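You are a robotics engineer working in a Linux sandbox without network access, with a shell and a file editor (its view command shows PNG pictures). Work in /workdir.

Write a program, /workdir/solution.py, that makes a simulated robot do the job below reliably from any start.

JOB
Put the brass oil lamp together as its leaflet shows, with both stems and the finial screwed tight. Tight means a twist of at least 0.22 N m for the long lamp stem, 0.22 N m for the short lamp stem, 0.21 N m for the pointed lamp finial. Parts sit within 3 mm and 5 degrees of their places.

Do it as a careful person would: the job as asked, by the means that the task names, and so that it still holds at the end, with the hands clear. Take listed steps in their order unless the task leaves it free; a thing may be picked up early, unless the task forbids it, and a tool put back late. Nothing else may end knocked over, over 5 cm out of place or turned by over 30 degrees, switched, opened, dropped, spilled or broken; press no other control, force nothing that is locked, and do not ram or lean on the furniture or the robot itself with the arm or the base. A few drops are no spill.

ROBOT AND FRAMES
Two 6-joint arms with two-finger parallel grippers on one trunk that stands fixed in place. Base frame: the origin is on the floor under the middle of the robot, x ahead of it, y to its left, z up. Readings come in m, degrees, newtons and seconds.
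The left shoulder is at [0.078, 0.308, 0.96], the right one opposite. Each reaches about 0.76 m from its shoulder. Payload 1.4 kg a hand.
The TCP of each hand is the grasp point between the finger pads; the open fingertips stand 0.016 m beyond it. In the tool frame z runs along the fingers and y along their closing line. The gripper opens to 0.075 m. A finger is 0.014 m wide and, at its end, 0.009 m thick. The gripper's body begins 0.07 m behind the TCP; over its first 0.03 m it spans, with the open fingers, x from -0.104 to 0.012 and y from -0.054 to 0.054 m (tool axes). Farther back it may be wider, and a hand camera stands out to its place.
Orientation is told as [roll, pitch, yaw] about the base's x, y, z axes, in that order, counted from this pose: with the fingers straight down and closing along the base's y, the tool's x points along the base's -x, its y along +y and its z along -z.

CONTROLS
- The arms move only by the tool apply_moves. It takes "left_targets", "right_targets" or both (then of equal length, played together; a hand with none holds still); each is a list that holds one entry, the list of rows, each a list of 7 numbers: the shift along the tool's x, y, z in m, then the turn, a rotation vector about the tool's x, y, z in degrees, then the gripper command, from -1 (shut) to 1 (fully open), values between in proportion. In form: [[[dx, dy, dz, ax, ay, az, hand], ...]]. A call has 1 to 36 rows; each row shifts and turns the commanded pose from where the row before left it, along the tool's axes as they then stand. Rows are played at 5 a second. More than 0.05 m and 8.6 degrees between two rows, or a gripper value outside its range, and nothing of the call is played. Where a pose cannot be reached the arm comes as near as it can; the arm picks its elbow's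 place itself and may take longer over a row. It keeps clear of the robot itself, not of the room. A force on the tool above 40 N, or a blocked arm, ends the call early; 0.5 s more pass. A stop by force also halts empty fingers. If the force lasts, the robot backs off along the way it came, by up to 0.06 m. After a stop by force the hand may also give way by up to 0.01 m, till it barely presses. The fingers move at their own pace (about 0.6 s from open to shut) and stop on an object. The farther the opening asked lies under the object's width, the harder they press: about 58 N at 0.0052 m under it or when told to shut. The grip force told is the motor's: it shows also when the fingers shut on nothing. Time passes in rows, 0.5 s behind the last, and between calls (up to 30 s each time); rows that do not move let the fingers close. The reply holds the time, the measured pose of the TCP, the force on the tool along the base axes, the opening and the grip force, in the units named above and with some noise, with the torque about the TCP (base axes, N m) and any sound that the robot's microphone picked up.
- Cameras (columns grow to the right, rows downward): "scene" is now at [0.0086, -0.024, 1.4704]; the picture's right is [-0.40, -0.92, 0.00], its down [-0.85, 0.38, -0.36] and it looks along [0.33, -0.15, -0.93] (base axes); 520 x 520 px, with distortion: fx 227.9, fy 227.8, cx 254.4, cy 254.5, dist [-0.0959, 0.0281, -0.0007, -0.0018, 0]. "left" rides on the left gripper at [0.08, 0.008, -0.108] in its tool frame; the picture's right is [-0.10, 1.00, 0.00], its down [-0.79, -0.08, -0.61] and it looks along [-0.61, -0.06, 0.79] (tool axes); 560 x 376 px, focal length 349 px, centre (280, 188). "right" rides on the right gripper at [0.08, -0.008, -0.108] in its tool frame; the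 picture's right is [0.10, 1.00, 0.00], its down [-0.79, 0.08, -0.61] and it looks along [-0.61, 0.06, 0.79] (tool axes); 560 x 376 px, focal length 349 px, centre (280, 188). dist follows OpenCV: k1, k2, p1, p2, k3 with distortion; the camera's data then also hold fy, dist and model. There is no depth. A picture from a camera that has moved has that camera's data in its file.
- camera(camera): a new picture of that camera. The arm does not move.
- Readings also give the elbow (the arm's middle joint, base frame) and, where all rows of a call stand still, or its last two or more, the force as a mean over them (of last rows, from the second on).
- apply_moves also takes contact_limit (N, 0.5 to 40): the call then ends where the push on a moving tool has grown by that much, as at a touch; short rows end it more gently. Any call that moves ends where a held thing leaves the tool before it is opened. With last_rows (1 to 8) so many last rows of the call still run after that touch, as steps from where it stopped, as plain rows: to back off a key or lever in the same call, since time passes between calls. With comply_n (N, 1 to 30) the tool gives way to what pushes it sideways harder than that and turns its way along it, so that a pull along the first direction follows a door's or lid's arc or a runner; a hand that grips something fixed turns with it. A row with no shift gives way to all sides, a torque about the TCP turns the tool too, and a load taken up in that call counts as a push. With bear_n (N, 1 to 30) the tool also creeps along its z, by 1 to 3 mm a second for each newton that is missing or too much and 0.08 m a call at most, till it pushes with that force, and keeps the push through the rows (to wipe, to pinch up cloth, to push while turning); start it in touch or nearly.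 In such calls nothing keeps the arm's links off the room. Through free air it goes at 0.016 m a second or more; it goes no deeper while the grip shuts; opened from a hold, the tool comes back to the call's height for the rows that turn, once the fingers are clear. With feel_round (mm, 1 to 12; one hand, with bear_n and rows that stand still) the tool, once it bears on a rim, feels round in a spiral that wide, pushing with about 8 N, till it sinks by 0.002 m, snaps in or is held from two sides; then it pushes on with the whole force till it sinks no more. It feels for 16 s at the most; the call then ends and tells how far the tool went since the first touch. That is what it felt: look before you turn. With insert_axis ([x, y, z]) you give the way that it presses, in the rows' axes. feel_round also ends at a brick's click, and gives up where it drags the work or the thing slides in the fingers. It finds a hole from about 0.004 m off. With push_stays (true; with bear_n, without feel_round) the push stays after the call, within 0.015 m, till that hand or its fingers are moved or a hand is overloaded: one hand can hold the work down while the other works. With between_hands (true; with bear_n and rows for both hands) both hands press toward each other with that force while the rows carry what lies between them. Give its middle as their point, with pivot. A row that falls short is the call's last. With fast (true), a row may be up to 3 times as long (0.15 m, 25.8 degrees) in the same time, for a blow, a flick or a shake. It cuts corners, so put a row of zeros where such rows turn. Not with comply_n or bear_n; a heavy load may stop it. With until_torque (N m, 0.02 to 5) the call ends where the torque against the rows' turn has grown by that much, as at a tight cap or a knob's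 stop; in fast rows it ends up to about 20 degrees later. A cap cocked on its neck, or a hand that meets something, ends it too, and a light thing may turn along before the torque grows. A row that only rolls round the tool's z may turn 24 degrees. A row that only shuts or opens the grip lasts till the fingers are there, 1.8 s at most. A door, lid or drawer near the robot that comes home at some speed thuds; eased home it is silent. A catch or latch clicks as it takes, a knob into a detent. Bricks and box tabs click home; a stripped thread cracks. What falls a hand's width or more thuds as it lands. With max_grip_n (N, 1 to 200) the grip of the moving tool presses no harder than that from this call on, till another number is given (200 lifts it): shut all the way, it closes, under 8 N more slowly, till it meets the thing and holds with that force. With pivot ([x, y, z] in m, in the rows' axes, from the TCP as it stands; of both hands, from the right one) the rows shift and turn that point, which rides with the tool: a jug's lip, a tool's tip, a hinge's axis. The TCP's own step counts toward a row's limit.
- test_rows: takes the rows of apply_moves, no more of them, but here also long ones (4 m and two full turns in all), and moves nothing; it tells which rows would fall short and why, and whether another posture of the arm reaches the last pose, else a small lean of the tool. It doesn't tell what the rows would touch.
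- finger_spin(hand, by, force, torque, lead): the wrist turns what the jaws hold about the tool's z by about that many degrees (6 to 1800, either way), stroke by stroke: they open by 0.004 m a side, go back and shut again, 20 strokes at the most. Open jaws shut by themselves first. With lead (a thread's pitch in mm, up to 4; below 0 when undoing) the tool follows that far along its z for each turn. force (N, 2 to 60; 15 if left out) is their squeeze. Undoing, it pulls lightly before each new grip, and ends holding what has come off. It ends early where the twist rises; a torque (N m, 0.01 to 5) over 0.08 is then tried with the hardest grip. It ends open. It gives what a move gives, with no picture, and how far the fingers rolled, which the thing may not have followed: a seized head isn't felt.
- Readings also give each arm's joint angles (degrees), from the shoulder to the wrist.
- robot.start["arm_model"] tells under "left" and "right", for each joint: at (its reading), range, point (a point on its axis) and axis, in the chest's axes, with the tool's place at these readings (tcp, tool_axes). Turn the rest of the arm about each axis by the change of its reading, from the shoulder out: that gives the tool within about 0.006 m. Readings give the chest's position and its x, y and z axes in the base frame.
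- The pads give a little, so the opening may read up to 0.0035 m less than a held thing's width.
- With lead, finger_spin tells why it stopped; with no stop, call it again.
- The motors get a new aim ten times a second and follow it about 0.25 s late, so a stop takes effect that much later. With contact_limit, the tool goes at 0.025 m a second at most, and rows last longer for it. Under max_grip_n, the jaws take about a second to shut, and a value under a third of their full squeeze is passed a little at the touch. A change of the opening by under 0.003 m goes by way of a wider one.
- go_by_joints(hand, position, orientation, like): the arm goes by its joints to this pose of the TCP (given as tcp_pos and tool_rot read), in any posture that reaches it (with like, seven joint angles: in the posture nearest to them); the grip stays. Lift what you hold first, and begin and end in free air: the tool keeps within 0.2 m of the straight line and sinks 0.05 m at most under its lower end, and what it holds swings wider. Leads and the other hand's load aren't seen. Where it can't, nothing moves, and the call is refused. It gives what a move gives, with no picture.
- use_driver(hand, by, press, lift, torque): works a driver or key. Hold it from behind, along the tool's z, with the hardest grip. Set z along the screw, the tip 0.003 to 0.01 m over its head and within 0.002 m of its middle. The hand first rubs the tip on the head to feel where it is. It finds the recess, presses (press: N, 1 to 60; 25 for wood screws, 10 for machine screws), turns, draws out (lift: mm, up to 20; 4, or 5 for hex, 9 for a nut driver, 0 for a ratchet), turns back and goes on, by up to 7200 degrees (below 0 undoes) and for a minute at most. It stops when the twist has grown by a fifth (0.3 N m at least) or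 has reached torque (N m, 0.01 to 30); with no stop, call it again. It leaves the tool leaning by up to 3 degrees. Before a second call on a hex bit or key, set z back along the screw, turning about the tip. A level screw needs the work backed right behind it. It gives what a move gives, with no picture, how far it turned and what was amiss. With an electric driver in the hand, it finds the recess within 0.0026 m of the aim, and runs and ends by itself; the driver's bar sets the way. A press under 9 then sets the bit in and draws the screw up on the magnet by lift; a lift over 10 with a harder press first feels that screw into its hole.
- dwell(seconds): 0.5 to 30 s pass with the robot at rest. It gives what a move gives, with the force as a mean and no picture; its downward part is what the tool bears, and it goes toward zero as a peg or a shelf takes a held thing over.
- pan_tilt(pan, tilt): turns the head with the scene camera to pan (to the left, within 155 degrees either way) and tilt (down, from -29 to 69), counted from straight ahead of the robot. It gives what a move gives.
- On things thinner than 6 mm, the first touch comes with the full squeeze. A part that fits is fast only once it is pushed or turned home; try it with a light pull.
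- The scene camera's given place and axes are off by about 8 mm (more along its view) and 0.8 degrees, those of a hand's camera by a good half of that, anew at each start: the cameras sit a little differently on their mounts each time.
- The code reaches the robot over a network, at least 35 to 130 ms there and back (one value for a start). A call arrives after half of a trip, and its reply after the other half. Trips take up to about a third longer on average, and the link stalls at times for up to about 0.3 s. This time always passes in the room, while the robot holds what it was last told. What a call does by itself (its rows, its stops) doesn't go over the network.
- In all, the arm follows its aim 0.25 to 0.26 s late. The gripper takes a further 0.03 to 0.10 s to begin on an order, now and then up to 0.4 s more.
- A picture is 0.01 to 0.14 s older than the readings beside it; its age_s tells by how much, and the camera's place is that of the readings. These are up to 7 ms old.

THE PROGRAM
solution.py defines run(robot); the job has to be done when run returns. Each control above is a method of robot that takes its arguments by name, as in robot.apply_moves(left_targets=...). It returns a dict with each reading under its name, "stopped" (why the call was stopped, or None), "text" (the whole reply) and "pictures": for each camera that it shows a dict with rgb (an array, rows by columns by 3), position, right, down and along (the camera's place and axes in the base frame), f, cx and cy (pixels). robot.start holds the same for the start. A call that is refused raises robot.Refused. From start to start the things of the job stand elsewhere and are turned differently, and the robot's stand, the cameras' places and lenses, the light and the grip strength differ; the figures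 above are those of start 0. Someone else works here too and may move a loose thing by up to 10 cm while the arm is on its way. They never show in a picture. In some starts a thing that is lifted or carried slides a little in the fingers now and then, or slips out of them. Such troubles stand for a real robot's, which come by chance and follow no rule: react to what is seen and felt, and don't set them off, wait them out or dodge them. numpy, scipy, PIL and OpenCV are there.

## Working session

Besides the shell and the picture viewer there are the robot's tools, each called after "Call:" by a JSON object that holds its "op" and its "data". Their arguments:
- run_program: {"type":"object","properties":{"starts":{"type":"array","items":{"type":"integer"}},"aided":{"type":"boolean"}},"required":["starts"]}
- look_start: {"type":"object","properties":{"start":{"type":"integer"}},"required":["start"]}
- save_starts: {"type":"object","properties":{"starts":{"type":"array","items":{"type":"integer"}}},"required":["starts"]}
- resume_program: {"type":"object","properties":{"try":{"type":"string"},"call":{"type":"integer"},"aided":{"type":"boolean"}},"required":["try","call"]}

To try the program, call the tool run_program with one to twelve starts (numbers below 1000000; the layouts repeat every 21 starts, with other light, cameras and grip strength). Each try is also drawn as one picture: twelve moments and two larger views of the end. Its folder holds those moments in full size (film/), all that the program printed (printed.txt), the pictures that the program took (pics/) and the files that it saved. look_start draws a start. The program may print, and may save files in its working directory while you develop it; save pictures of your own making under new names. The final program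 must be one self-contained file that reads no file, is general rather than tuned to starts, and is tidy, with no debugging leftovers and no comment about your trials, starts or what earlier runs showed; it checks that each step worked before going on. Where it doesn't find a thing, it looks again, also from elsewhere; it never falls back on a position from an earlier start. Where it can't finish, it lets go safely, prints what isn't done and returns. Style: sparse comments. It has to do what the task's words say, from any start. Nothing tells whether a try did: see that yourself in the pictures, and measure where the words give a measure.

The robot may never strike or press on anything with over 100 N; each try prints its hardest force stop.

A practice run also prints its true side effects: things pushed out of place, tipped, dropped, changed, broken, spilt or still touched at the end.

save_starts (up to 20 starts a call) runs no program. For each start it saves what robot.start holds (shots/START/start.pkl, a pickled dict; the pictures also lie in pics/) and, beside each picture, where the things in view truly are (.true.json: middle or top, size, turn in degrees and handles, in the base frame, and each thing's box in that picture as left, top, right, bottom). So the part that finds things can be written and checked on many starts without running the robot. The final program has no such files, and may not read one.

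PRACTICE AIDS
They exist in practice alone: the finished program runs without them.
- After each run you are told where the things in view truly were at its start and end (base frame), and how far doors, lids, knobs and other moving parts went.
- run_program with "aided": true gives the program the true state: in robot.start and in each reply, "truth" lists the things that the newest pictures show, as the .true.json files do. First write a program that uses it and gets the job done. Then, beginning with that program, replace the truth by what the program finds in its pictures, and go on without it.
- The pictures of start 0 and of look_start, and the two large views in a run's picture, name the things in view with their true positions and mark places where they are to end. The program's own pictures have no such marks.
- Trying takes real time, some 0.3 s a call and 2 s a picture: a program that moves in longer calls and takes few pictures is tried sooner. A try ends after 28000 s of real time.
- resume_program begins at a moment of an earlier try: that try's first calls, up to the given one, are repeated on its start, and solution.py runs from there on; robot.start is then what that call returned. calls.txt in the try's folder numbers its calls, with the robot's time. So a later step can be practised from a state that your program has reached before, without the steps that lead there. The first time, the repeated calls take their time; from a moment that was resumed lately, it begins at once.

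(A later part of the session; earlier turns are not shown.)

```bash
cd /workdir/dev; cat job.py
```

```text
from hands import *

LEANS, YAWS = np.meshgrid(np.arange(20, 61, 5), np.arange(-85, 86, 5), indexing='ij')
LYING_GRASPS = np.array(np.meshgrid(np.arange(-20, 21, 10), np.arange(40, 141, 10), [0, 180])).reshape(3, -1)
TOWING = np.array(np.meshgrid(np.arange(-80, 81, 10), np.arange(20, 66, 5), np.arange(-90, 91, 30))).reshape(3, -1)
TOW_LAG = 0.008
STANDOFF, JAW_ROOM, EMPTY = 0.09, 0.02, 0.003
CARRY_GRIP, SCREW_GRIP = 60, 28
FINGERTIP = FINGER[2] * [1, 0, 1]


def open_width(part):
    return min(FULL_OPENING, part.shape.width + JAW_ROOM)


def gripped(arm, part):
    return abs(arm.opening - part.shape.width + 0.001) < 0.006


def hold(body, yaw, lean, roll=0):
    """The tool pose that takes a part; the lean counts from its axis and the heading round it."""
    shy = 0.003 if body.upright else 0.0075
    return body.at(body.shape.grip) - shy * toward(yaw) @ body.axes.T, body.axes @ attitude(yaw, lean, roll)


class Job:
    def __init__(self, robot):
        self.robot, estimate = robot, Estimate()
        self.arms = {name: Arm(robot, name, estimate) for name in ('left', 'right')}
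        self.sight = Sight(robot, estimate, self.arms)
        self.room = Room(self.sight)
        self.parts, self.foot = self.sight.parts, self.sight.parts[0]
        self.random, self.whim = np.random.default_rng(0), 0.0

    # Finding things

    def get_bearings(self):
        sight = self.sight
        for name, arm in self.arms.items():
            arm.camera_fitted = sight.fit_fingers(sight.prepare(View(self.robot.start['pictures'][name]), name))
            arm.drive(arm.spaced([arm.aim, arm.solve(*arm.home)[0]]))
        for pan in (0, -35, 35, None):
            view = sight.take('scene')
            if sight.first_sight(view):
                break
            if pan is None:
                raise Trouble('the foot and the drip dish are not to be seen')
            self.robot.pan_tilt(pan=pan, tilt=65)
        self.survey(self.ready_first(self.parts[1].body().base)[0])
        sight.map_table(view)
        tell(self, *self.parts); say('leaflet', (sight.off_leaflet.depth < 0).sum(), sight.sides.round(2).tolist(), sight.walls * 1000, 'table', (sight.on_table.depth > 0).sum())  #dev

    def viewpoints(self, arm, spots, margin):
        """Free poses, picked at random, in which the hand's camera faces one of the spots."""
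        n = 400
        spots = spots[self.random.integers(len(spots), size=n)]
        yaw, lean, roll, back = self.random.uniform([-55, 0, -20, 0.08], [55, 45, 20, 0.24], (n, 4)).T
        R = attitude(heading((spots - arm.chain.base).T) + yaw, lean, roll)
        p = spots - R @ arm.mount[1][:, 2] * back[:, None] + R @ arm.mount[1][:, 1] * 0.05
        joints, slack = arm.solve(p, R)
        ok = (slack > 6) & (self.room.gaps(arm, joints, FULL_OPENING) > margin) & ((p + R @ arm.mount[0])[:, 0] > 0.2)
        return joints[ok]

    def survey(self, arm):
        """Looks at the parts from many sides, which tells how the arm truly stands."""
        self.clear_for(arm)
        visited = []
        for k in range(8):
            spots = np.array([part.body().base for part in self.parts if part.found])
            if not len(spots):
                raise Trouble('the parts are out of sight')
            choices = self.viewpoints(arm, 0.6 * spots + 0.4 * spots.mean(axis=0), 0.09 if k < 2 else 0.05)
            if not len(choices):
                continue
            novelty = np.min([np.linalg.norm((choices - joints) * [2, 1, 1, 1, 1, 1], axis=1) for joints in visited]
                             or [-np.abs(choices[:, 4])], axis=0)
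            visited.append(choices[novelty.argmax()])
            self.look_from(arm, visited[-1])
        arm.calibrated = True

    def look_from(self, arm, joints):
        with suppress(NoWay):
            self.room.go(arm, *arm.truly(joints)[:2])
        return self.sight.look(arm.name)

    def park(self, arm):
        if np.linalg.norm(arm.pose()[0] - arm.home[0]) > 0.03:
            self.room.go(arm, *arm.home)

    def clear_for(self, arm):
        for other in self.arms.values():
            if other is not arm:
                self.park(other)

    def use(self, arm):
        self.clear_for(arm)
        if not arm.calibrated:
            self.survey(arm)

    def look_near(self, spots, margin):
        """Points a hand's camera at one of the spots."""
        for arm in self.ready_first(spots[0]):
            for joints in self.viewpoints(arm, spots, margin)[:1]:
                self.use(arm)
                return self.look_from(arm, joints)

    def find(self, *needed):
        """Makes sure that the parts' places are known, looking from elsewhere if need be."""
        self.sight.look('scene')
        for attempt in range(13):
            lost = [part for part in (needed if attempt else self.parts) if not part.found]
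            if not lost:
                return
            self.sight.toppled |= attempt > 1
            if attempt % 3 == 0:
                self.clear_for(None)
                if attempt:
                    self.robot.pan_tilt(pan=heading(self.foot.body().base) + (20, 0, -20)[attempt // 3 % 3], tilt=65)
                self.sight.look('scene')
            else:
                around = lost[0] if lost[0].parent and attempt % 3 == 1 else self.foot
                self.look_near(around.body().base + self.random.normal(0, 0.07, (50, 3)) * [1, 1, 0], 0.1)
        if lost := [part.shape.name for part in needed if not part.found]:
            raise Lost('cannot find the ' + ' and the '.join(lost))

    # Planning

    def best_of(self, ease, cost):
        """The flat index of the choice that is possible, roomy and cheap; after setbacks chance has a say."""
        return np.argmax(ease + 10 * (ease > 0) - cost + self.random.uniform(0, self.whim, ease.shape))

    def ready_first(self, spot):
        return sorted(self.arms.values(), key=lambda arm: np.linalg.norm(spot - arm.chain.base) - arm.calibrated
                      + self.random.uniform(0, self.whim))

    def ease(self, arm, part, p, R, shifts, opening=None, **options):
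        """How much room an arm has at poses and their shifts: 0 is just enough, 1 is plenty."""
        joints, slack = arm.solve(np.array([p + shift for shift in shifts]), R)
        ease = np.minimum(1, (slack - 1.5) / 12).min(axis=0)
        for poses in joints:
            near = ease > -2
            gap = self.room.gaps(arm, poses[near], open_width(part) if opening is None else opening, part, False, **options)
            ease[near] = np.minimum(ease[near], (gap - 0.003) / 0.012)
        return ease

    def seat_height(self, part):
        return sum(shape.seat for shape in LEAFLET_ORDER[:self.parts.index(part)])

    def tip_height(self, part):
        return max(self.seat_height(other) + other.shape.height for other in self.parts[:self.parts.index(part)])

    def on_lamp(self, part, height):
        lamp = self.foot.body()
        return Body(part.shape, lamp.at(height), lamp.axis)

    def height(self, part):
        lamp = self.foot.body()
        return (part.body().base - lamp.base) @ lamp.axis

    def mounting_leans(self, arm, part):
        """For each lean, the room that the arm has to bring a part onto the lamp."""
        body = self.on_lamp(part, self.seat_height(part))
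        p, R = hold(body, heading(body.base - arm.chain.base) + YAWS, LEANS)
        rise = self.tip_height(part) - self.seat_height(part) + 0.015
        ease = self.ease(arm, part, p, R, (0, rise * UP, -0.05 * R[..., 2]), without=[part])
        return np.where(LEANS > part.shape.lean, -1, ease - np.abs(YAWS) / 200).max(axis=1, keepdims=True)

    def grasp(self, arm, part, body, limit=1, **options):
        """The best way to take a part that rests as this body, and the room that it leaves."""
        if body.upright:
            ways = heading(body.base - arm.chain.base) + YAWS, LEANS
            cost = np.abs(YAWS) / 150 + np.abs(LEANS - 27) / 50
        else:
            yaw, lean, roll = ways = LYING_GRASPS
            cost = np.abs(yaw) / 50 + lean / 25 + roll / 150
        p, R = hold(body, *ways)
        shifts = [0.03 * UP] + [-back * R[..., 2] for back in np.linspace(0, STANDOFF, 5)]
        ease = np.minimum(limit, self.ease(arm, part, p, R, shifts, **options))
        best = self.best_of(ease, cost)
        return [values.flat[best] for values in ways], ease.max()

    def free_spots(self, part, radius, near, avoid):
        """Places on the bare table with room round them, the nearest first."""
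        spots = Plan.points(self.sight.table)[::5, ::5].reshape(-1, 3)
        room = np.min([self.sight.on_bare(spots), self.sight.on_table(spots) - 0.02]
                      + [distance.cdist(spots[:, :2], other.body().skin()[:, :2]).min(axis=1) - 0.025
                         - 0.13 * (other is avoid) for other in self.parts if other.parent and other is not part], axis=0)
        spots = spots[(room > radius) & (spots[:, 0] > 0.27)]
        return spots[np.argsort(np.linalg.norm(spots - near, axis=1))]

    # Handling

    def see(self, arm, part, least=0.55):
        """Looks at a part on the table or the lamp, which has to be where it was."""
        before = part.body()
        (self.foot if part.parent is self.foot else part).loosen([0.002, 0.002, 0], [0, 0, 3 * (not before.upright)])
        share = self.sight.look(arm.name).get(part, 0)
        body = part.body()
        if not part.found or np.linalg.norm(body.base - before.base) > 0.02 or angle(body.axis, before.axis) > 15:
            raise Trouble(f'the {part.shape.name} has been moved')
        if share < least:
            part.known = part.mounted or part is self.foot
            raise Trouble(f'the {part.shape.name} does not look as it should')

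    def reach(self, arm, part, *way):
        """Brings the open fingers round a part."""
        p, R = hold(part.body(), *way)
        self.room.go(arm, p - STANDOFF * R[:, 2], R)
        arm.jaws(open_width(part))
        self.see(arm, part)
        p, R = hold(part.body(), *way)
        arm.line(p - 0.035 * R[:, 2], R)
        self.see(arm, part)
        arm.nudge(*hold(part.body(), *way))
        self.see(arm, part, 0.4)
        arm.settle(*hold(part.body(), *way), 0.0015)

    def pinch(self, arm, part, force):
        arm.jaws(0, force)
        state(self, 'shut', arm)  #dev
        if not gripped(arm, part):
            raise Trouble(f'the fingers did not close on the {part.shape.name}')

    def pick(self, arm, part, *way):
        say('pick', part.shape.name, arm.name, round(way[0] - part.body().upright * heading(part.body().base - arm.chain.base)), way[1:])  #dev
        self.reach(arm, part, *way)
        self.pinch(arm, part, CARRY_GRIP)
        body, (p, R) = part.body(), arm.pose()
        body.base += R[:, 1] * ((p - body.at(part.shape.grip)) @ R[:, 1])
        part.put(arm, body, 0.0007, 0.7)
        arm.held = part
        in_hand(self, arm)  #dev
        arm.line(p + (0.035 if body.upright else 0.01 + part.shape.grip) * UP, R)
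        self.check_load(arm)

    def look_at_load(self, arm):
        """Sees how the held part sits in the fingers now; returns what else is seen."""
        if arm.reading['grasp_force'] < SCREW_GRIP / 2:
            arm.rest()
        if arm.opening < EMPTY:
            raise Trouble(f'the {arm.held.shape.name} has slipped out')
        arm.held.loosen(0.0005, 0.7)
        seen = self.sight.look(arm.name)
        in_hand(self, arm)  #dev
        return seen

    def check_load(self, arm):
        seen, part = self.look_at_load(arm), arm.held
        slid = np.linalg.norm(part.body().at(part.shape.grip) - arm.pose()[0])
        if seen.get(part, 0) < 0.5 or slid > 0.018 or not gripped(arm, part):
            raise Trouble(f'the {part.shape.name} has slipped')
        return seen

    def carrying(self, arm, body, yaw, tilt=0):
        """The tool pose that holds its load as this body, turned to a heading round it and tilted that way."""
        load, (p, R) = arm.held.body(), arm.pose()
        T = body.axes @ attitude(yaw, tilt) @ TOOL_DOWN @ frame(load.axis, np.cross(R[:, 1], load.axis)).T
        return body.base + T @ (p - load.base), T @ R

    def carrying_way(self, arm, body, rise, wobble=0):
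        """The best heading and tilt to set the load down as this body from above, or None."""
        yaw, tilt = np.meshgrid(np.arange(-180, 180, 5), np.unique(np.linspace(-wobble, wobble, 5)))
        p, R = self.carrying(arm, body, yaw, tilt)
        ease = self.ease(arm, arm.held, p, R, (0, rise * UP, -0.05 * R[..., 2]))
        best = self.best_of(ease, np.abs(arm.solve(p, R)[0][..., 4:]).sum(axis=-1) / 2.3 + np.abs(tilt) / 12)
        return (yaw.flat[best], tilt.flat[best]) if ease.flat[best] > 0 else None

    def let_go(self, arm, rest=None):
        """Leaves the load on the lamp, or resting on the table as the given body."""
        part, arm.held = arm.held, None
        height = self.height(part) if part.shape.tight else self.seat_height(part)
        if rest:
            self.sight.stand(part, rest, 0.004)
        else:
            part.put(self.foot, self.on_lamp(part, height), [0.0005, 0.0005, 0.003], 0.5)
        arm.jaws(open_width(part))
        self.back_off(arm)

    def back_off(self, arm, by=0.06):
        p, R = arm.aimed()
        arm.line(p - by * R[:, 2], R)

    def resting_place(self, arm, avoid):
        """Where and how to stand the load, or else to lay it so that it can be stood up from there."""
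        part, shape, here = arm.held, arm.held.shape, arm.pose()[0]
        for spot in self.free_spots(part, shape.radius, here, avoid)[:300]:
            body = shape.resting(spot)
            if (way := self.carrying_way(arm, body, 0.03, shape.wobble)) and self.access(part, body) > 0.3:
                return body, way
        handy = np.where((LYING_GRASPS[1] <= 60) & (LYING_GRASPS[2] == 0), 1, -1)
        for spot in self.free_spots(part, 0.7 * shape.height, here, avoid)[:90:3]:
            for body in (shape.resting(spot, axis) for axis in shape.rests[1::2]):
                if (way := self.carrying_way(arm, body, 0.03)) and self.grasp(arm, part, body, handy)[1] > 0.1:
                    return body, way
        raise Lost(f'there is no place to put the {shape.name} down')

    def put_down(self, arm, avoid=None):
        """Sets the load on a free spot, well away from a part to avoid."""
        for _ in range(4):
            body, way = self.resting_place(arm, avoid)
            say('put down', body.base * 1000, body.axis, way)  #dev
            p, R = self.carrying(arm, body, *way)
            self.room.go(arm, p + 0.028 * UP, R)
            self.look_at_load(arm)
            if angle(self.carrying(arm, body, *way)[1][:, 2], R[:, 2]) < 10:
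                break
        p, R = self.carrying(arm, body, *way)
        arm.nudge(p + 0.014 * UP, R)
        sure = self.look_at_load(arm).get(arm.held, 0) > 0.5
        p, R = self.carrying(arm, body, *way)
        arm.nudge(p + 0.01 * UP, R)
< truncated lines 312-323 >
...r part in seen):
            self.sight.look('scene')
        if not self.foot.found:
            raise Trouble('the lamp is out of sight')
        return np.linalg.norm(self.foot.body().base - before) < 0.01

    def hover(self, arm, part):
        """Holds a part just over the stud; returns the tool's heading."""
        tip, seat = self.tip_height(part), self.seat_height(part)
        for _ in range(3):
            if not (way := self.carrying_way(arm, self.on_lamp(part, seat), tip - seat + 0.02)):
                break
            yaw = way[0]
            self.room.go(arm, *self.carrying(arm, self.on_lamp(part, tip + 0.02), yaw))
            if self.watch_lamp(arm):
                self.sight.look('scene')
                return yaw
        raise Trouble(f'cannot bring the {part.shape.name} over the lamp')

    def tap(self, arm, part, yaw):
        """Tries spot after spot with a light touch, till the part's hole has taken the stud."""
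        tip, miss = self.tip_height(part), np.zeros(3)
        for above in (0.012, 0.007):
            arm.nudge(*self.carrying(arm, self.on_lamp(part, tip + above), yaw))
        for n in range(45):
            spot = self.on_lamp(part, tip + 0.002)
            spot.base += frame(UP, toward(yaw)) @ (np.sqrt(n) * toward(137.5 * n) * [0.00055, 0.00032, 0])
            p, R = self.carrying(arm, spot, yaw)
            above = [[*arm.aimed()[0][:2], p[2] + 0.006]] + [p - miss + rise * UP for rise in (0.007, 0.004, 0.0015, 0)]
            arm.through(above, R)
            miss += 0.4 * (part.body().base - spot.base)
            if n % 4 == 0 and not self.watch_lamp(arm):
                raise Trouble('the lamp has been moved')
            a = (part.body().base - self.foot.body().at(tip)) @ frame(UP, toward(yaw)) * 1000  #dev
            arm.shift((tip - 0.004 - self.height(part)) * UP)
            say('   TAP', a, (part.body().base - self.foot.body().at(tip)) @ frame(UP, toward(yaw)) * 1000, arm.reading['force'])  #dev
            if self.height(part) < tip - 0.0025:
                arm.shift(-0.0035 * UP)
                self.watch_lamp(arm)
                say('   IN?', (part.body().base - self.foot.body().at(tip)) @ frame(UP, toward(yaw)) * 1000, arm.reading['force'], true_of(self, part))  #dev
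                if self.height(part) < tip - 0.0033:
                    return
        raise Trouble(f'the {part.shape.name} does not go on the stud')

    def thread(self, arm, part):
        """Lowers the held part over the stud, onto its seat or the start of its thread."""
        self.tap(arm, part, self.hover(arm, part))
        goal = self.tip_height(part) - 0.009 if part.shape.tight else self.seat_height(part) - 0.002
        for push in (12,) if part.shape.tight else (12, 18, 24):
            if self.height(part) > goal + 0.004:
                arm.shift((goal - self.height(part)) * UP, contact_limit=push)
                state(self, 'seated h %.1f' % ((self.height(part) - self.seat_height(part)) * 1000), arm)  #dev
        self.let_go(arm)

    def stroke(self, arm, part):
        """The lean and the first and last headings of the longest stroke round a part on the lamp."""
        body = part.body()
        yaws = heading(body.base - arm.chain.base) + YAWS
        p, R = hold(body, yaws, LEANS)
        ok = (self.ease(arm, part, p, R, [0]) > 0.4) & (np.abs(YAWS) <= 65)
        ok &= self.ease(arm, part, p, R, [-STANDOFF * R[..., 2]]) > 0
        runs = [(lean, *row[where][[-1, 0]]) for lean, row, line in zip(LEANS[:, 0], yaws, ok)
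                for where, in ndimage.find_objects(ndimage.label(line)[0])]
        return max(runs, key=lambda run: run[1] - run[2] - abs(run[0] - 35), default=(0, 0, 0))

    def swing(self, arm, part, lean, start, end, step, sink=0.0, **options):
        """Turns the tool round a part's axis."""
        s = np.linspace(0, 1, int(abs(end - start) / step) + 2)[1:]
        p, R = hold(part.body(), start + s * (end - start), lean)
        return arm.drive(arm.solve(p - sink * s[:, None] * UP, R)[0], **options)

    def tighten(self, arm, part, lean, yaw, last):
        """Turns a part in small steps, weighing the twist beyond the arm's own friction; tells whether it is tight."""
        def twist(by):
            arm.drive(arm.solve(*hold(part.body(), np.full(3, yaw - by), lean))[0])
            return arm.reading['moment'][2]

        friction = np.mean([twist(by) for by in (2, 4, 6)][1:])
        self.pinch(arm, part, CARRY_GRIP)
        twists = [0]
        while 6 + 2 * len(twists) < min(52, yaw - last) and np.mean(twists[-2:]) < part.shape.tight + 0.17:
            twists.append(twist(6 + 2 * len(twists)) - friction)
        say('   TWIST %.2f' % friction, np.round(twists, 2).tolist(), true_of(self, part), true_of(self, self.foot))  #dev
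        arm.jaws(open_width(part))
        return np.mean(twists[-2:]) > part.shape.tight + 0.1

    def screw(self, part):
        """Turns a part down its thread, stroke by stroke, till it is tight."""
        strokes = {arm: self.stroke(arm, part) for arm in self.arms.values()}
        arm = max(strokes, key=lambda arm: strokes[arm][1] - strokes[arm][2] + 60 * arm.calibrated)
        self.use(arm)
        lean, first, last = self.stroke(arm, part)
        say('screw', arm.name, lean, first, last)  #dev
        if first - last < 40:
            raise Trouble(f'there is no room to turn the {part.shape.name}')
        self.reach(arm, part, first, lean)
        turned = 0
        while turned < 3600:
            self.pinch(arm, part, SCREW_GRIP)
            snug = self.swing(arm, part, lean, first, last, 6, 0.001, until_torque=part.shape.tight)
            snug |= arm.reading['moment'][2] > 0.25
            turned += first - last
            state(self, 'turned %d' % turned, arm)  #dev
            arm.jaws(open_width(part))
            if snug:
                start = min(first, (first + last) / 2 + 25)
                self.take_up(arm, part, lean, start)
                if self.tighten(arm, part, lean, start, last):
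                    return self.back_off(arm)
            self.take_up(arm, part, lean, first)
        raise Trouble(f'the {part.shape.name} does not come tight')

    def take_up(self, arm, part, lean, yaw):
        """Brings the open fingers round a part on the lamp to a new heading."""
        arm.lead = np.zeros(6)
        self.swing(arm, part, lean, yaw + (heading(arm.aimed()[1][:, 2]) - yaw + 180) % 360 - 180, yaw, 7)
        part.loosen([0.0002, 0.0002, 0.001], 0.2)
        self.see(arm, part, 0.4)
        say('   h %.1f' % ((self.height(part) - self.seat_height(part)) * 1000), true_of(self, part), true_of(self, self.foot))  #dev
        arm.settle(*hold(part.body(), yaw, lean), 0.0015)

    # Getting at things

    def access(self, part, body, **options):
        """The most room that an arm has to take a part standing as this body and mount it."""
        return max(self.grasp(arm, part, body, self.mounting_leans(arm, part), **options)[1]
                   for arm in self.arms.values())

    def take(self, part, to_mount):
        """Picks a part up, if an arm can; returns that arm."""
        for arm in self.ready_first(part.body().base):
            for _ in range(2):
                way, ease = self.grasp(arm, part, part.body(), self.mounting_leans(arm, part) if to_mount else 1)
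                if ease <= 0:
                    break
                self.use(arm)
            else:
                self.pick(arm, part, *way)
                return arm

    def towing(self, arm, part):
        """A tool pose with a fingertip inside a dish's rim, and the shift that draws the dish best toward reach."""
        body, (radius, height) = part.body(), part.shape.ledge
        inward = heading(arm.chain.base - body.base)
        others = [other.body() for other in self.parts if other.parent and other is not part]
        least, plans = min(self.access(part, body), 0) + 0.15, []
        for way in toward(inward + np.arange(-80, 81, 20)):
            R, cost = attitude(inward + 180 + TOWING[0], *TOWING[1:]), np.abs(TOWING[[0, 2]]).sum(axis=0) / 150
            p, ease = body.at(height) + radius * way - R @ FINGERTIP, 1
            for length in np.arange(0, 0.17, 0.015):
                shifts = length * way + 0.004 * UP, length * way + 0.034 * UP
                ease = np.minimum(ease, self.ease(arm, part, p, R, shifts, 0, without=[part]))
                p, R, cost, ease = (values[ease > 0] for values in (p, R, cost, ease))
                end = Body(part.shape, body.base + length * way)
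                if not len(p) or length and (min(other.gap(end.skin()).min() for other in others) < 0.006
                                             or self.sight.on_table(end.base) < part.shape.radius):
                    break
                if length > TOW_LAG:
                    end.base -= TOW_LAG * way
                    k = self.best_of(ease, cost)
                    access = self.access(part, end, without=[part])
                    if access > least:
                        plans.append((min(access, 0.4) + 0.2 * ease[k] - 2 * length, p[k], R[k], length * way))
                    if access > 0.4:
                        break
        return plans and max(plans, key=lambda plan: plan[0])[1:]

    def tow(self, arm, part):
        """Draws a dish nearer, if the arm can."""
        if not (plan := self.towing(arm, part)):
            return False
        if not arm.calibrated:
            self.use(arm)
            return True
        self.clear_for(arm)
        (p, R, shift), before = plan, part.body().base
        say('tow', p * 1000, shift * 1000, heading(R[:, 2]), angle(R[:, 2], -UP))  #dev
        arm.jaws(0, 10)
        self.room.go(arm, p + 0.034 * UP, R)
        self.see(arm, part, 0.4)
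        arm.nudge(p + part.body().base - before + 0.015 * UP, R)
        self.see(arm, part, 0.4)
        p = p + part.body().base - before
        arm.settle(p + 0.005 * UP, R, 0.0015)
        arm.line(p - 0.003 * UP, R, 0.002)
        state(self, 'pressed', arm)  #dev
        for _ in range(3):
            arm.shift((p + shift - arm.pose()[0]) * [1, 1, 0], 0.005)
            state(self, 'towed', arm)  #dev
        arm.line(p + shift + 0.034 * UP, R)
        self.sight.stand(part, Body(part.shape, before + shift - TOW_LAG * unit(shift)), 0.015)
        self.sight.look(arm.name)
        tell(self, part)  #dev
        return True

    def move(self, part, avoid):
        """Stands a part elsewhere, if an arm can take it."""
        self.find(part)
        if not part.body().upright:
            for _ in range(2):
                part.loosen([0.003, 0.003, 0], [0, 0, 5])
                self.look_near(part.body().at(part.shape.middle)[None], 0.04)
            self.find(part)
            tell(self, part)  #dev
        if arm := self.take(part, False):
            self.put_down(arm, avoid)
        return bool(arm)

    def make_way(self, part):
        """Moves a part that cannot be taken as it stands, or what is in its way."""
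        body = part.body()
        gaps = {other: body.gap(other.body().skin()).min() for other in self.parts[1:]
                if other.parent is self.sight.top and other is not part}
        near = [other for other in sorted(gaps, key=gaps.get) if gaps[other] < 0.1]
        blocking = (other for other in gaps
                    if any(self.grasp(arm, part, body, without=[other])[1] > 0.2 for arm in self.arms.values()))
        if not (self.move(part, None) or any(self.move(other, part) for other in blocking)
                or part.shape.ledge and any(self.tow(arm, part) for arm in self.ready_first(body.base))
                or any(self.move(other, part) for other in near)):
            raise Lost(f'the {part.shape.name} is out of reach')

    def fetch(self, part):
        """Picks a part up with an arm that can mount it; returns that arm."""
        for _ in range(9):
            if part.body().upright and (arm := self.take(part, True)):
                return arm
            self.make_way(part)
            self.find(part)
        raise Trouble(f'cannot get at the {part.shape.name}')

    def check_seat(self, part):
        arm = min(self.arms.values(), key=lambda arm: np.linalg.norm(arm.pose()[0] - part.body().base))
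        part.loosen([0.0002, 0.0002, 0.002])
        self.see(arm, part)
        for _ in range(3):
            say('   seat %.1f' % ((self.height(part) - self.seat_height(part)) * 1000))  #dev
            if abs(self.height(part) - self.seat_height(part)) < 0.0025:
                part.mounted = True
                return
            part.loosen([0.0002, 0.0002, 0.002])
            self.look_near(part.body().base[None], 0.04)
        raise Trouble(f'the {part.shape.name} is not on its seat')

    def unload(self, arm):
        """Puts the load away, or notes that it is gone."""
        part, (p, R) = arm.held, arm.pose()
        arm.rest()
        tip, height = self.tip_height(part), self.height(part)
        at_stud = np.linalg.norm(part.body().base - self.foot.body().at(height)) < 0.01 and height < tip + 0.01
        if arm.opening < EMPTY:
            arm.held, self.sight.toppled = None, True
            if at_stud:
                part.put(self.foot, self.on_lamp(part, self.seat_height(part) + 0.005 * (part.shape.tight > 0)), 0.004, 1)
            else:
                self.sight.stand(part, part.shape.resting(np.r_[part.body().base[:2], self.sight.table]), 0.1)
                part.known = False
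            return
        if at_stud:
            arm.line(p + (tip + 0.02 - height) * UP, R, 0.004)
        self.put_down(arm)

    def recover(self):
        """Gets the hands empty and out of the way."""
        for arm in self.arms.values():
            arm.lead = np.zeros(6)
            if arm.held:
                self.unload(arm)
            if arm.grip < 0:
                arm.jaws(min(FULL_OPENING, max(arm.opening + JAW_ROOM, 0.055)))
            if self.room.gaps(arm, arm.joints, arm.opening) < 0.015:
                self.room.retreat(arm)

    def mount(self, part):
        for attempt in range(10):
            self.whim = 0.25 * max(0, attempt - 1)
            try:
                if attempt:
                    self.recover()
                self.find(self.foot, part)
                if part.parent is not self.foot:
                    self.thread(self.fetch(part), part)
                if part.shape.tight:
                    self.screw(part)
                return self.check_seat(part)
            except Lost:
                raise
            except Trouble as trouble:
                say('TROUBLE', trouble); print('trouble:', part.shape.name, str(trouble)[:70])  #dev
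                last = trouble
        raise last

    def build(self):
        self.get_bearings()
        for part in self.parts[1:]:
            checkpoint(self, part.shape.name.split()[0])  #dev
            self.mount(part)
        self.clear_for(None)
```

```bash
cd /workdir/dev; sed -n 305,328p job.py; cat hands.py; cat devrun.py devlog.py
```

```text
            if angle(self.carrying(arm, body, *way)[1][:, 2], R[:, 2]) < 10:
                break
        p, R = self.carrying(arm, body, *way)
        arm.nudge(p + 0.014 * UP, R)
        sure = self.look_at_load(arm).get(arm.held, 0) > 0.5
        p, R = self.carrying(arm, body, *way)
        arm.nudge(p + 0.01 * UP, R)
        arm.line(p - (0.003 if sure else 0.012) * UP, R, 0.002, contact_limit=8)
        state(self, 'set down', arm)  #dev
        body.base[:2] = arm.held.body().base[:2]
        self.let_go(arm, body)

    # Mounting

    def watch_lamp(self, arm):
        before = self.foot.body().base
        self.foot.loosen([0.001, 0.001, 0])
        seen = self.check_load(arm)
        if not any(part.whole is self.foot for part in seen):
            self.sight.look('scene')
        if not self.foot.found:
            raise Trouble('the lamp is out of sight')
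        return np.linalg.norm(self.foot.body().base - before) < 0.01

from finder import *


class Trouble(Exception):
    """A step did not work; it may be tried again."""


class NoWay(Trouble):
    """The arm cannot get to a pose."""


class Lost(Trouble):
    """A step cannot be done."""


class Arm(Limb):
    """Moves one arm through true poses."""

    def __init__(self, robot, name, estimate):
        super().__init__(robot.start, name, estimate)
        self.robot, self.aim, self.grip = robot, self.joints, 1.0
        self.lead = np.zeros(6)
        self.calibrated = False
        side = np.sign(self.chain.base[1])
        self.home = self.chain.base + [0.12, 0.19 * side, 0.02], attitude(50 * side, 10)

    def drive(self, path, **options):
        """Plays a row for each set of joint readings; tells whether a stop that was asked for came."""
        path = path + self.lead
        path += np.maximum(LEAST_BEND - path[:, 2:3], 0) * [0, -0.49, 1, -0.51, 0, 0]
        corners = np.vstack([self.aim, np.clip(path, self.chain.low + 0.01, self.chain.high - 0.01)])
        path = np.vstack([np.linspace(a, b, int(n) + 2)[1:]
                          for a, b, n in zip(corners, corners[1:], self.paces(corners, 0.04, 8))])
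        p, R = self.chain.forward(np.vstack([self.aim, path]))[:2]
        back = np.swapaxes(R[:-1], 1, 2)
        rows = np.c_[np.einsum('nij,nj->ni', back, np.diff(p, axis=0)), np.degrees(rotvec(back @ R[1:])),
                     np.full(len(path), self.grip)]
        for k in range(0, len(rows), 36):
            self.reply = self.robot.apply_moves(**{self.name + '_targets': [rows[k:k + 36].tolist()]}, **options)
            self.note(self.reply)
            self.aim = path[k:k + 36][-1]
            if 'out of reach' in self.reply['text'] and np.ptp(p, axis=0).max() > 0.001:
                self.aim = self.joints
                raise NoWay('the arm fell short')
            if self.reply['stopped']:
                self.aim = self.joints
                if 'as far along as the tool got' in self.reply['stopped']:
                    way = np.linspace(corners[0], corners[-1], 200)
                    self.aim = way[np.linalg.norm(self.chain.forward(way)[0] - self.reading['tcp_pos'], axis=1).argmin()]
                if 'by as much as was asked' in self.reply['stopped'] or 'by the amount asked' in self.reply['stopped']:
                    return True
                raise Trouble(self.reply['stopped'])
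        return False

    def rest(self, rows=8):
        self.drive([self.aim - self.lead] * rows)

    def paces(self, corners, step, turn_step):
        """How many steps lie between each set of joint readings and the next."""
        p, R = self.chain.forward(corners)[:2]
        turns = np.maximum(np.linalg.norm(rotvec(R[1:] @ np.swapaxes(R[:-1], 1, 2)), axis=1),
                           np.abs(np.diff(corners, axis=0)).max(axis=1) / 1.5)
        return np.maximum(np.linalg.norm(np.diff(p, axis=0), axis=1) / step, np.degrees(turns) / turn_step)

    def spaced(self, corners, step=0.03, turn_step=7.0):
        """Joint readings along straight stretches between corners, eased at both ends."""
        corners = np.array(corners)
        s = np.linspace(0, len(corners) - 1, 20 * len(corners))
        fine = np.column_stack([np.interp(s, np.arange(len(corners)), column) for column in corners.T])
        done = np.r_[0, np.cumsum(self.paces(fine, step, turn_step) + 1e-9)]
        n = int(done[-1]) + 2
        pace = np.cumsum(np.minimum(1, 0.4 * np.minimum(np.arange(n + 1) + 1, n + 1 - np.arange(n + 1))))
        return np.column_stack([np.interp(pace * done[-1] / pace[-1], done, column) for column in fine.T])

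    def line(self, p, R, step=0.015, **options):
        return self.drive(self.solve(*between(self.pose(), (p, R), step, 4))[0], **options)

    def through(self, points, R):
        self.drive(self.solve(np.array(points), R)[0])

    def shift(self, by, step=0.003, **options):
        """Moves the aim from where it is, so that the push on whatever is touched stays the same."""
        p, R = self.aimed()
        shares = np.linspace(0, 1, max(5, int(np.linalg.norm(by) / step) + 2))[1:, None]
        self.drive(self.solve(p + shares * by, R)[0], **options)

    def aimed(self):
        return self.truly(self.aim - self.lead)[:2]

    def catch_up(self):
        """In free air, takes the aim anew from the readings if the robot has changed it."""
        aimed, reached = self.chain.forward(np.array([self.aim, self.joints]))[1]
        if not self.held and np.linalg.norm(rotvec(aimed @ reached.T)) > np.radians(3):
            say('CATCH UP', np.degrees(self.aim - self.joints))  #dev
            self.aim = self.joints
        self.lead = np.zeros(6)

    def nudge(self, p, R):
        """Goes to a pose nearby, allowing for how far the arm has come to rest off its aim."""
        self.lead = np.clip(self.lead + 0.75 * (self.aim - self.lead - self.joints), -0.12, 0.12)
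        self.drive(self.spaced([self.aim - self.lead, self.solve(p, R)[0]], 0.012, 4))

    def settle(self, p, R, within=0.001):
        for _ in range(4):
            if np.linalg.norm(self.pose()[0] - p) < within:
                return
            self.nudge(p, R)

    def jaws(self, opening, force=200):
        """Opens to a width in m, or shuts on whatever is there with a force."""
        self.grip = np.clip(2 * opening / FULL_OPENING - 1, -1, 1)
        self.drive([self.aim - self.lead] * 2, max_grip_n=force)


class Room:
    """Knows what the arms must keep clear of, and finds ways round it."""

    TRUNK = 0.16, 0.42, 0.98

    def __init__(self, sight):
        self.sight, self.random = sight, np.random.default_rng(1)

    def gaps(self, arm, joints, opening, target=None, load=True, without=()):
        """The least distance between the arm with its load and anything else, for each set of joint readings."""
        centres, radii = arm.balls(joints, opening)
        fingers = np.arange(len(radii)) < 2 * len(FINGER_BALLS)
        trunk = np.max(np.where([0, 1, 0], np.abs(centres), centres) - self.TRUNK, axis=-1)
        trunk[..., -4:] = 1
        gap = np.minimum(trunk, self.sight.fixed_gap(centres)) - radii
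        bodies = {part: part.body() for part in self.sight.parts
                  if part.parent and part is not arm.held and part not in without}
        for part, body in bodies.items():
            gap = np.minimum(gap, body.gap(centres) - radii + (part is target) * fingers)
        gap = gap.min(axis=-1)
        if arm.held and load:
            p, R = arm.pose()
            skin = (arm.held.body().skin() - p) @ R
            p, R = arm.truly(joints)[:2]
            skin = p[..., None, :] + skin @ np.swapaxes(R, -1, -2)
            gap = np.minimum(gap, self.sight.fixed_gap(skin).min(axis=-1))
            for body in bodies.values():
                gap = np.minimum(gap, body.gap(skin).min(axis=-1) - 0.002)
        return gap

    def route(self, arm, goal, margin):
        """Corners of a free way from the arm's readings to the goal, or None."""
        ends = np.array([arm.joints, goal])
        end_gaps, end_places = self.gaps(arm, ends, arm.opening), arm.chain.forward(ends)[0]

        def clear(joints):
            away = np.linalg.norm(arm.chain.forward(joints)[0][:, None] - end_places, axis=2)
            return self.gaps(arm, joints, arm.opening) > np.minimum(margin, (end_gaps + 0.3 * away).min(axis=1)) - 0.006

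        @cache
        def free(a, b):
            return clear(arm.spaced(nodes[[a, b]], 0.012, 5)).all()

        nodes = ends
        if free(0, 1):
            return ends
        n = 700
        blend, spread = np.clip(self.random.uniform(-0.4, 1.4, (n, 1)), 0, 1), self.random.uniform(0.15, 1, (n, 1))
        p, R = arm.truly(ends[0] + blend * (goal - ends[0]))[:2]
        vias, slack = arm.solve(p + self.random.normal(1.1 * UP, 1, (n, 3)) * 0.13 * spread,
                                turn(self.random.normal(0, 0.25, (n, 3)) * spread) @ R)
        nodes = np.vstack([ends, vias[(slack > 2) & clear(vias)][:350]])
        cost = np.sum(((nodes[:, None] - nodes) * [1, 1, 1, 0.5, 0.5, 0.3]) ** 2, axis=2) + 0.02
        for _ in range(150):
            way, ahead = [0], dijkstra(cost, indices=1, return_predecessors=True)[1]
            while way[-1] != 1 and ahead[0] >= 0:
                way.append(ahead[way[-1]])
            blocked = [(a, b) for a, b in zip(way, way[1:]) if not free(a, b)]
            for a, b in blocked:
                cost[a, b] = cost[b, a] = np.inf
            if way[-1] == 1 and not blocked:
                corners = [0]
                while corners[-1] != 1:
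                    corners.append(next(b for b in way[::-1] if free(corners[-1], b)))
                return nodes[corners]
        say('NOWAY', end_gaps * 1000, len(nodes), np.degrees(ends)); self.failed = ends, margin  #dev

    def go(self, arm, p, R):
        goal, slack = arm.solve(p, R)
        if slack < 0:
            raise NoWay('a pose is out of reach')
        for share in (1, 0.6):
            corners = self.route(arm, goal, share * (0.025 if arm.calibrated else 0.05))
            if corners is not None:
                arm.catch_up()
                return arm.drive(arm.spaced([arm.aim, *corners[1:]]))
        raise NoWay('there is no free way for the arm')

    def retreat(self, arm):
        """Draws a hand a little way off, in the direction with the most room."""
        p, R = arm.aimed()
        ways = unit([-R[:, 2], UP - R[:, 2], UP, UP + toward(0), toward(0), toward(90), toward(-90)])
        points = p + ways[:, None] * np.linspace(0.01, 0.06, 6)[:, None]
        joints, slack = arm.solve(points, R)
        room = np.minimum(self.gaps(arm, joints, arm.opening), 0.02 + np.minimum(slack, 0) / 300)
        arm.through(points[np.argmax(room.mean(axis=1) + room.min(axis=1))], R)
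def main(robot):
    J = robot.job = Job(robot); J.build(); print('DONE t=%.0f' % J.arms['right'].reply['time_s'])
def run(robot):
    robot = Recorder(robot)
    m = sys.modules['sol'] = types.ModuleType('sol'); m.__dict__.update(globals())
    for c in list(globals().values()):
        if isinstance(c, type) and c.__module__ == __name__: c.__module__ = 'sol'
    try: main(robot)
    except Exception as e: say('EXC', repr(e), [(f.name, f.lineno) for f in traceback.extract_tb(e.__traceback__)]); print('EXC', repr(e)[:100]); 'job' in vars(robot) and checkpoint(robot.job, 'exc')
    pickle.dump(robot.calls, open('calls.pkl', 'wb'))
import pickle, os, time, traceback, sys, types
np.set_printoptions(precision=1, suppress=True, linewidth=200)
TRUE = {'lamp foot':0,'round drip dish':1,'long lamp stem':2,'ribbed lamp bead':3,'short lamp stem':4,'spouted oil dish':5,'pointed lamp finial':6}
LOGF = open('log.txt', 'w')
def say(*a):
    print(*a, file=LOGF, flush=True)
class Recorder:
    def __init__(self, robot):
        self.r, self.start, self.Refused, self.n, self.truth, self.last = robot, robot.start, robot.Refused, 0, {}, robot.start
        self.calls = []
    def __getattr__(self, k):
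        f = getattr(self.r, k)
        def call(**kw):
            r = f(**kw); self.n += 1; self.last = r
            for t in r.get('truth') or []:
                if t['name'] in TRUE:
                    old = self.truth.get(TRUE[t['name']]); self.truth[TRUE[t['name']]] = t
                    if old and np.linalg.norm(np.subtract(old['centre'], t['centre'])) > 0.008 and old['foot_top_z'][0] < 0.732 and t['foot_top_z'][0] < 0.732:
                        say('  [%d] TRUE MOVE' % self.n, t['name'], old['centre'], t['centre'], t['tilt'])
            self.calls.append((k, kw, {a: b for a, b in r.items() if a not in ('pictures', 'truth')}, dict(self.truth)))
            if r.get('stopped'): say('  [%d] %s stopped: %s' % (self.n, k, r['stopped'][:150]))
            tx = r.get('text', '')
            for line in tx.split('\n'):
                if any(w in line.lower() for w in ('sound', 'heard', 'thud', 'crack', 'click', 'short of', 'fell short')): say('  [%d] TEXT' % self.n, line[:200])
            return r
        return call
def draw(S, v, name):
    im = np.clip(v.rgb[:, :, ::-1] * 1.4, 0, 255).astype(np.uint8).copy()
    for part, (px, n, J) in S.outlines(v, [p for p in S.parts if p.found]).items():
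        off, ok = v.edges(px, n, 3)
        for p, o, k in zip(px, off, ok):
            cv2.circle(im, (int(round(p[0])), int(round(p[1]))), 0, (0, 255, 0) if k and abs(o) < 0.8 else ((255, 255, 0) if k else (0, 0, 255)), -1)
    cv2.imwrite(name + '.jpg', im, [cv2.IMWRITE_JPEG_QUALITY, 92])
def log_look(S, v, name, e0, R0, fresh):
    say('[%d] look' % S.robot.n, name, (v.eye - e0) * 1000, np.degrees(rotvec(v.R @ R0.T)), ' '.join('%s %.2f/%d' % (p.shape.name[:4], a, n) for p, (a, n) in v.support.items()), ['FRESH ' + p.shape.name for p in fresh] or '')
    draw(S, v, 'd%03d' % S.robot.n)
def state(J, tag, arm):
    r = arm.reading; p, R = arm.pose(); a, A = arm.aimed()
    say('[%d] %s t=%.0f' % (J.robot.n, tag, arm.reply['time_s']), 'tcp', p * 1000, 'aim-', (a - p) * 1000, np.degrees(rotvec(A @ R.T)), 'F', r['force'], 'M', r['moment'].tolist(), 'op %.1f' % (arm.opening * 1000), 'g', r['grasp_force'])
def true_of(J, part):
    t = J.robot.truth.get(J.parts.index(part))
    return t and (t['centre'], t['yaw'], t['tilt'])
def tell(J, *parts):
    for p in parts:
        b = p.body(); say('     ', b.shape.name, 'mid', b.at(b.shape.height / 2) * 1000, 'tilt', np.degrees(b.axis[:2]), p.known, 'true', true_of(J, p))
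def in_hand(J, arm):
    b = arm.held.body(); p, R = arm.pose(); say('      in hand', (b.at(b.shape.grip) - p) @ R * 1000, 'lean %.1f side %.1f' % (np.degrees(np.arctan2(-(b.axis @ R)[0], -(b.axis @ R)[2])), np.degrees((b.axis @ R)[1])), 'op %.1f' % (arm.opening * 1000))
def checkpoint(self, name):
    robot = self.robot; say('CHECKPOINT', name, robot.n)
    for o in (self, self.sight, *self.arms.values()): o.robot = None
    pickle.dump((robot.n, self), open(name + '.pkl', 'wb'))
    for o in (self, self.sight, *self.arms.values()): o.robot = robot
def load(robot, path):
    n, self = pickle.load(open(path, 'rb')); robot.n = n
    for o in (self, self.sight, *self.arms.values()): o.robot = robot
    return self
```

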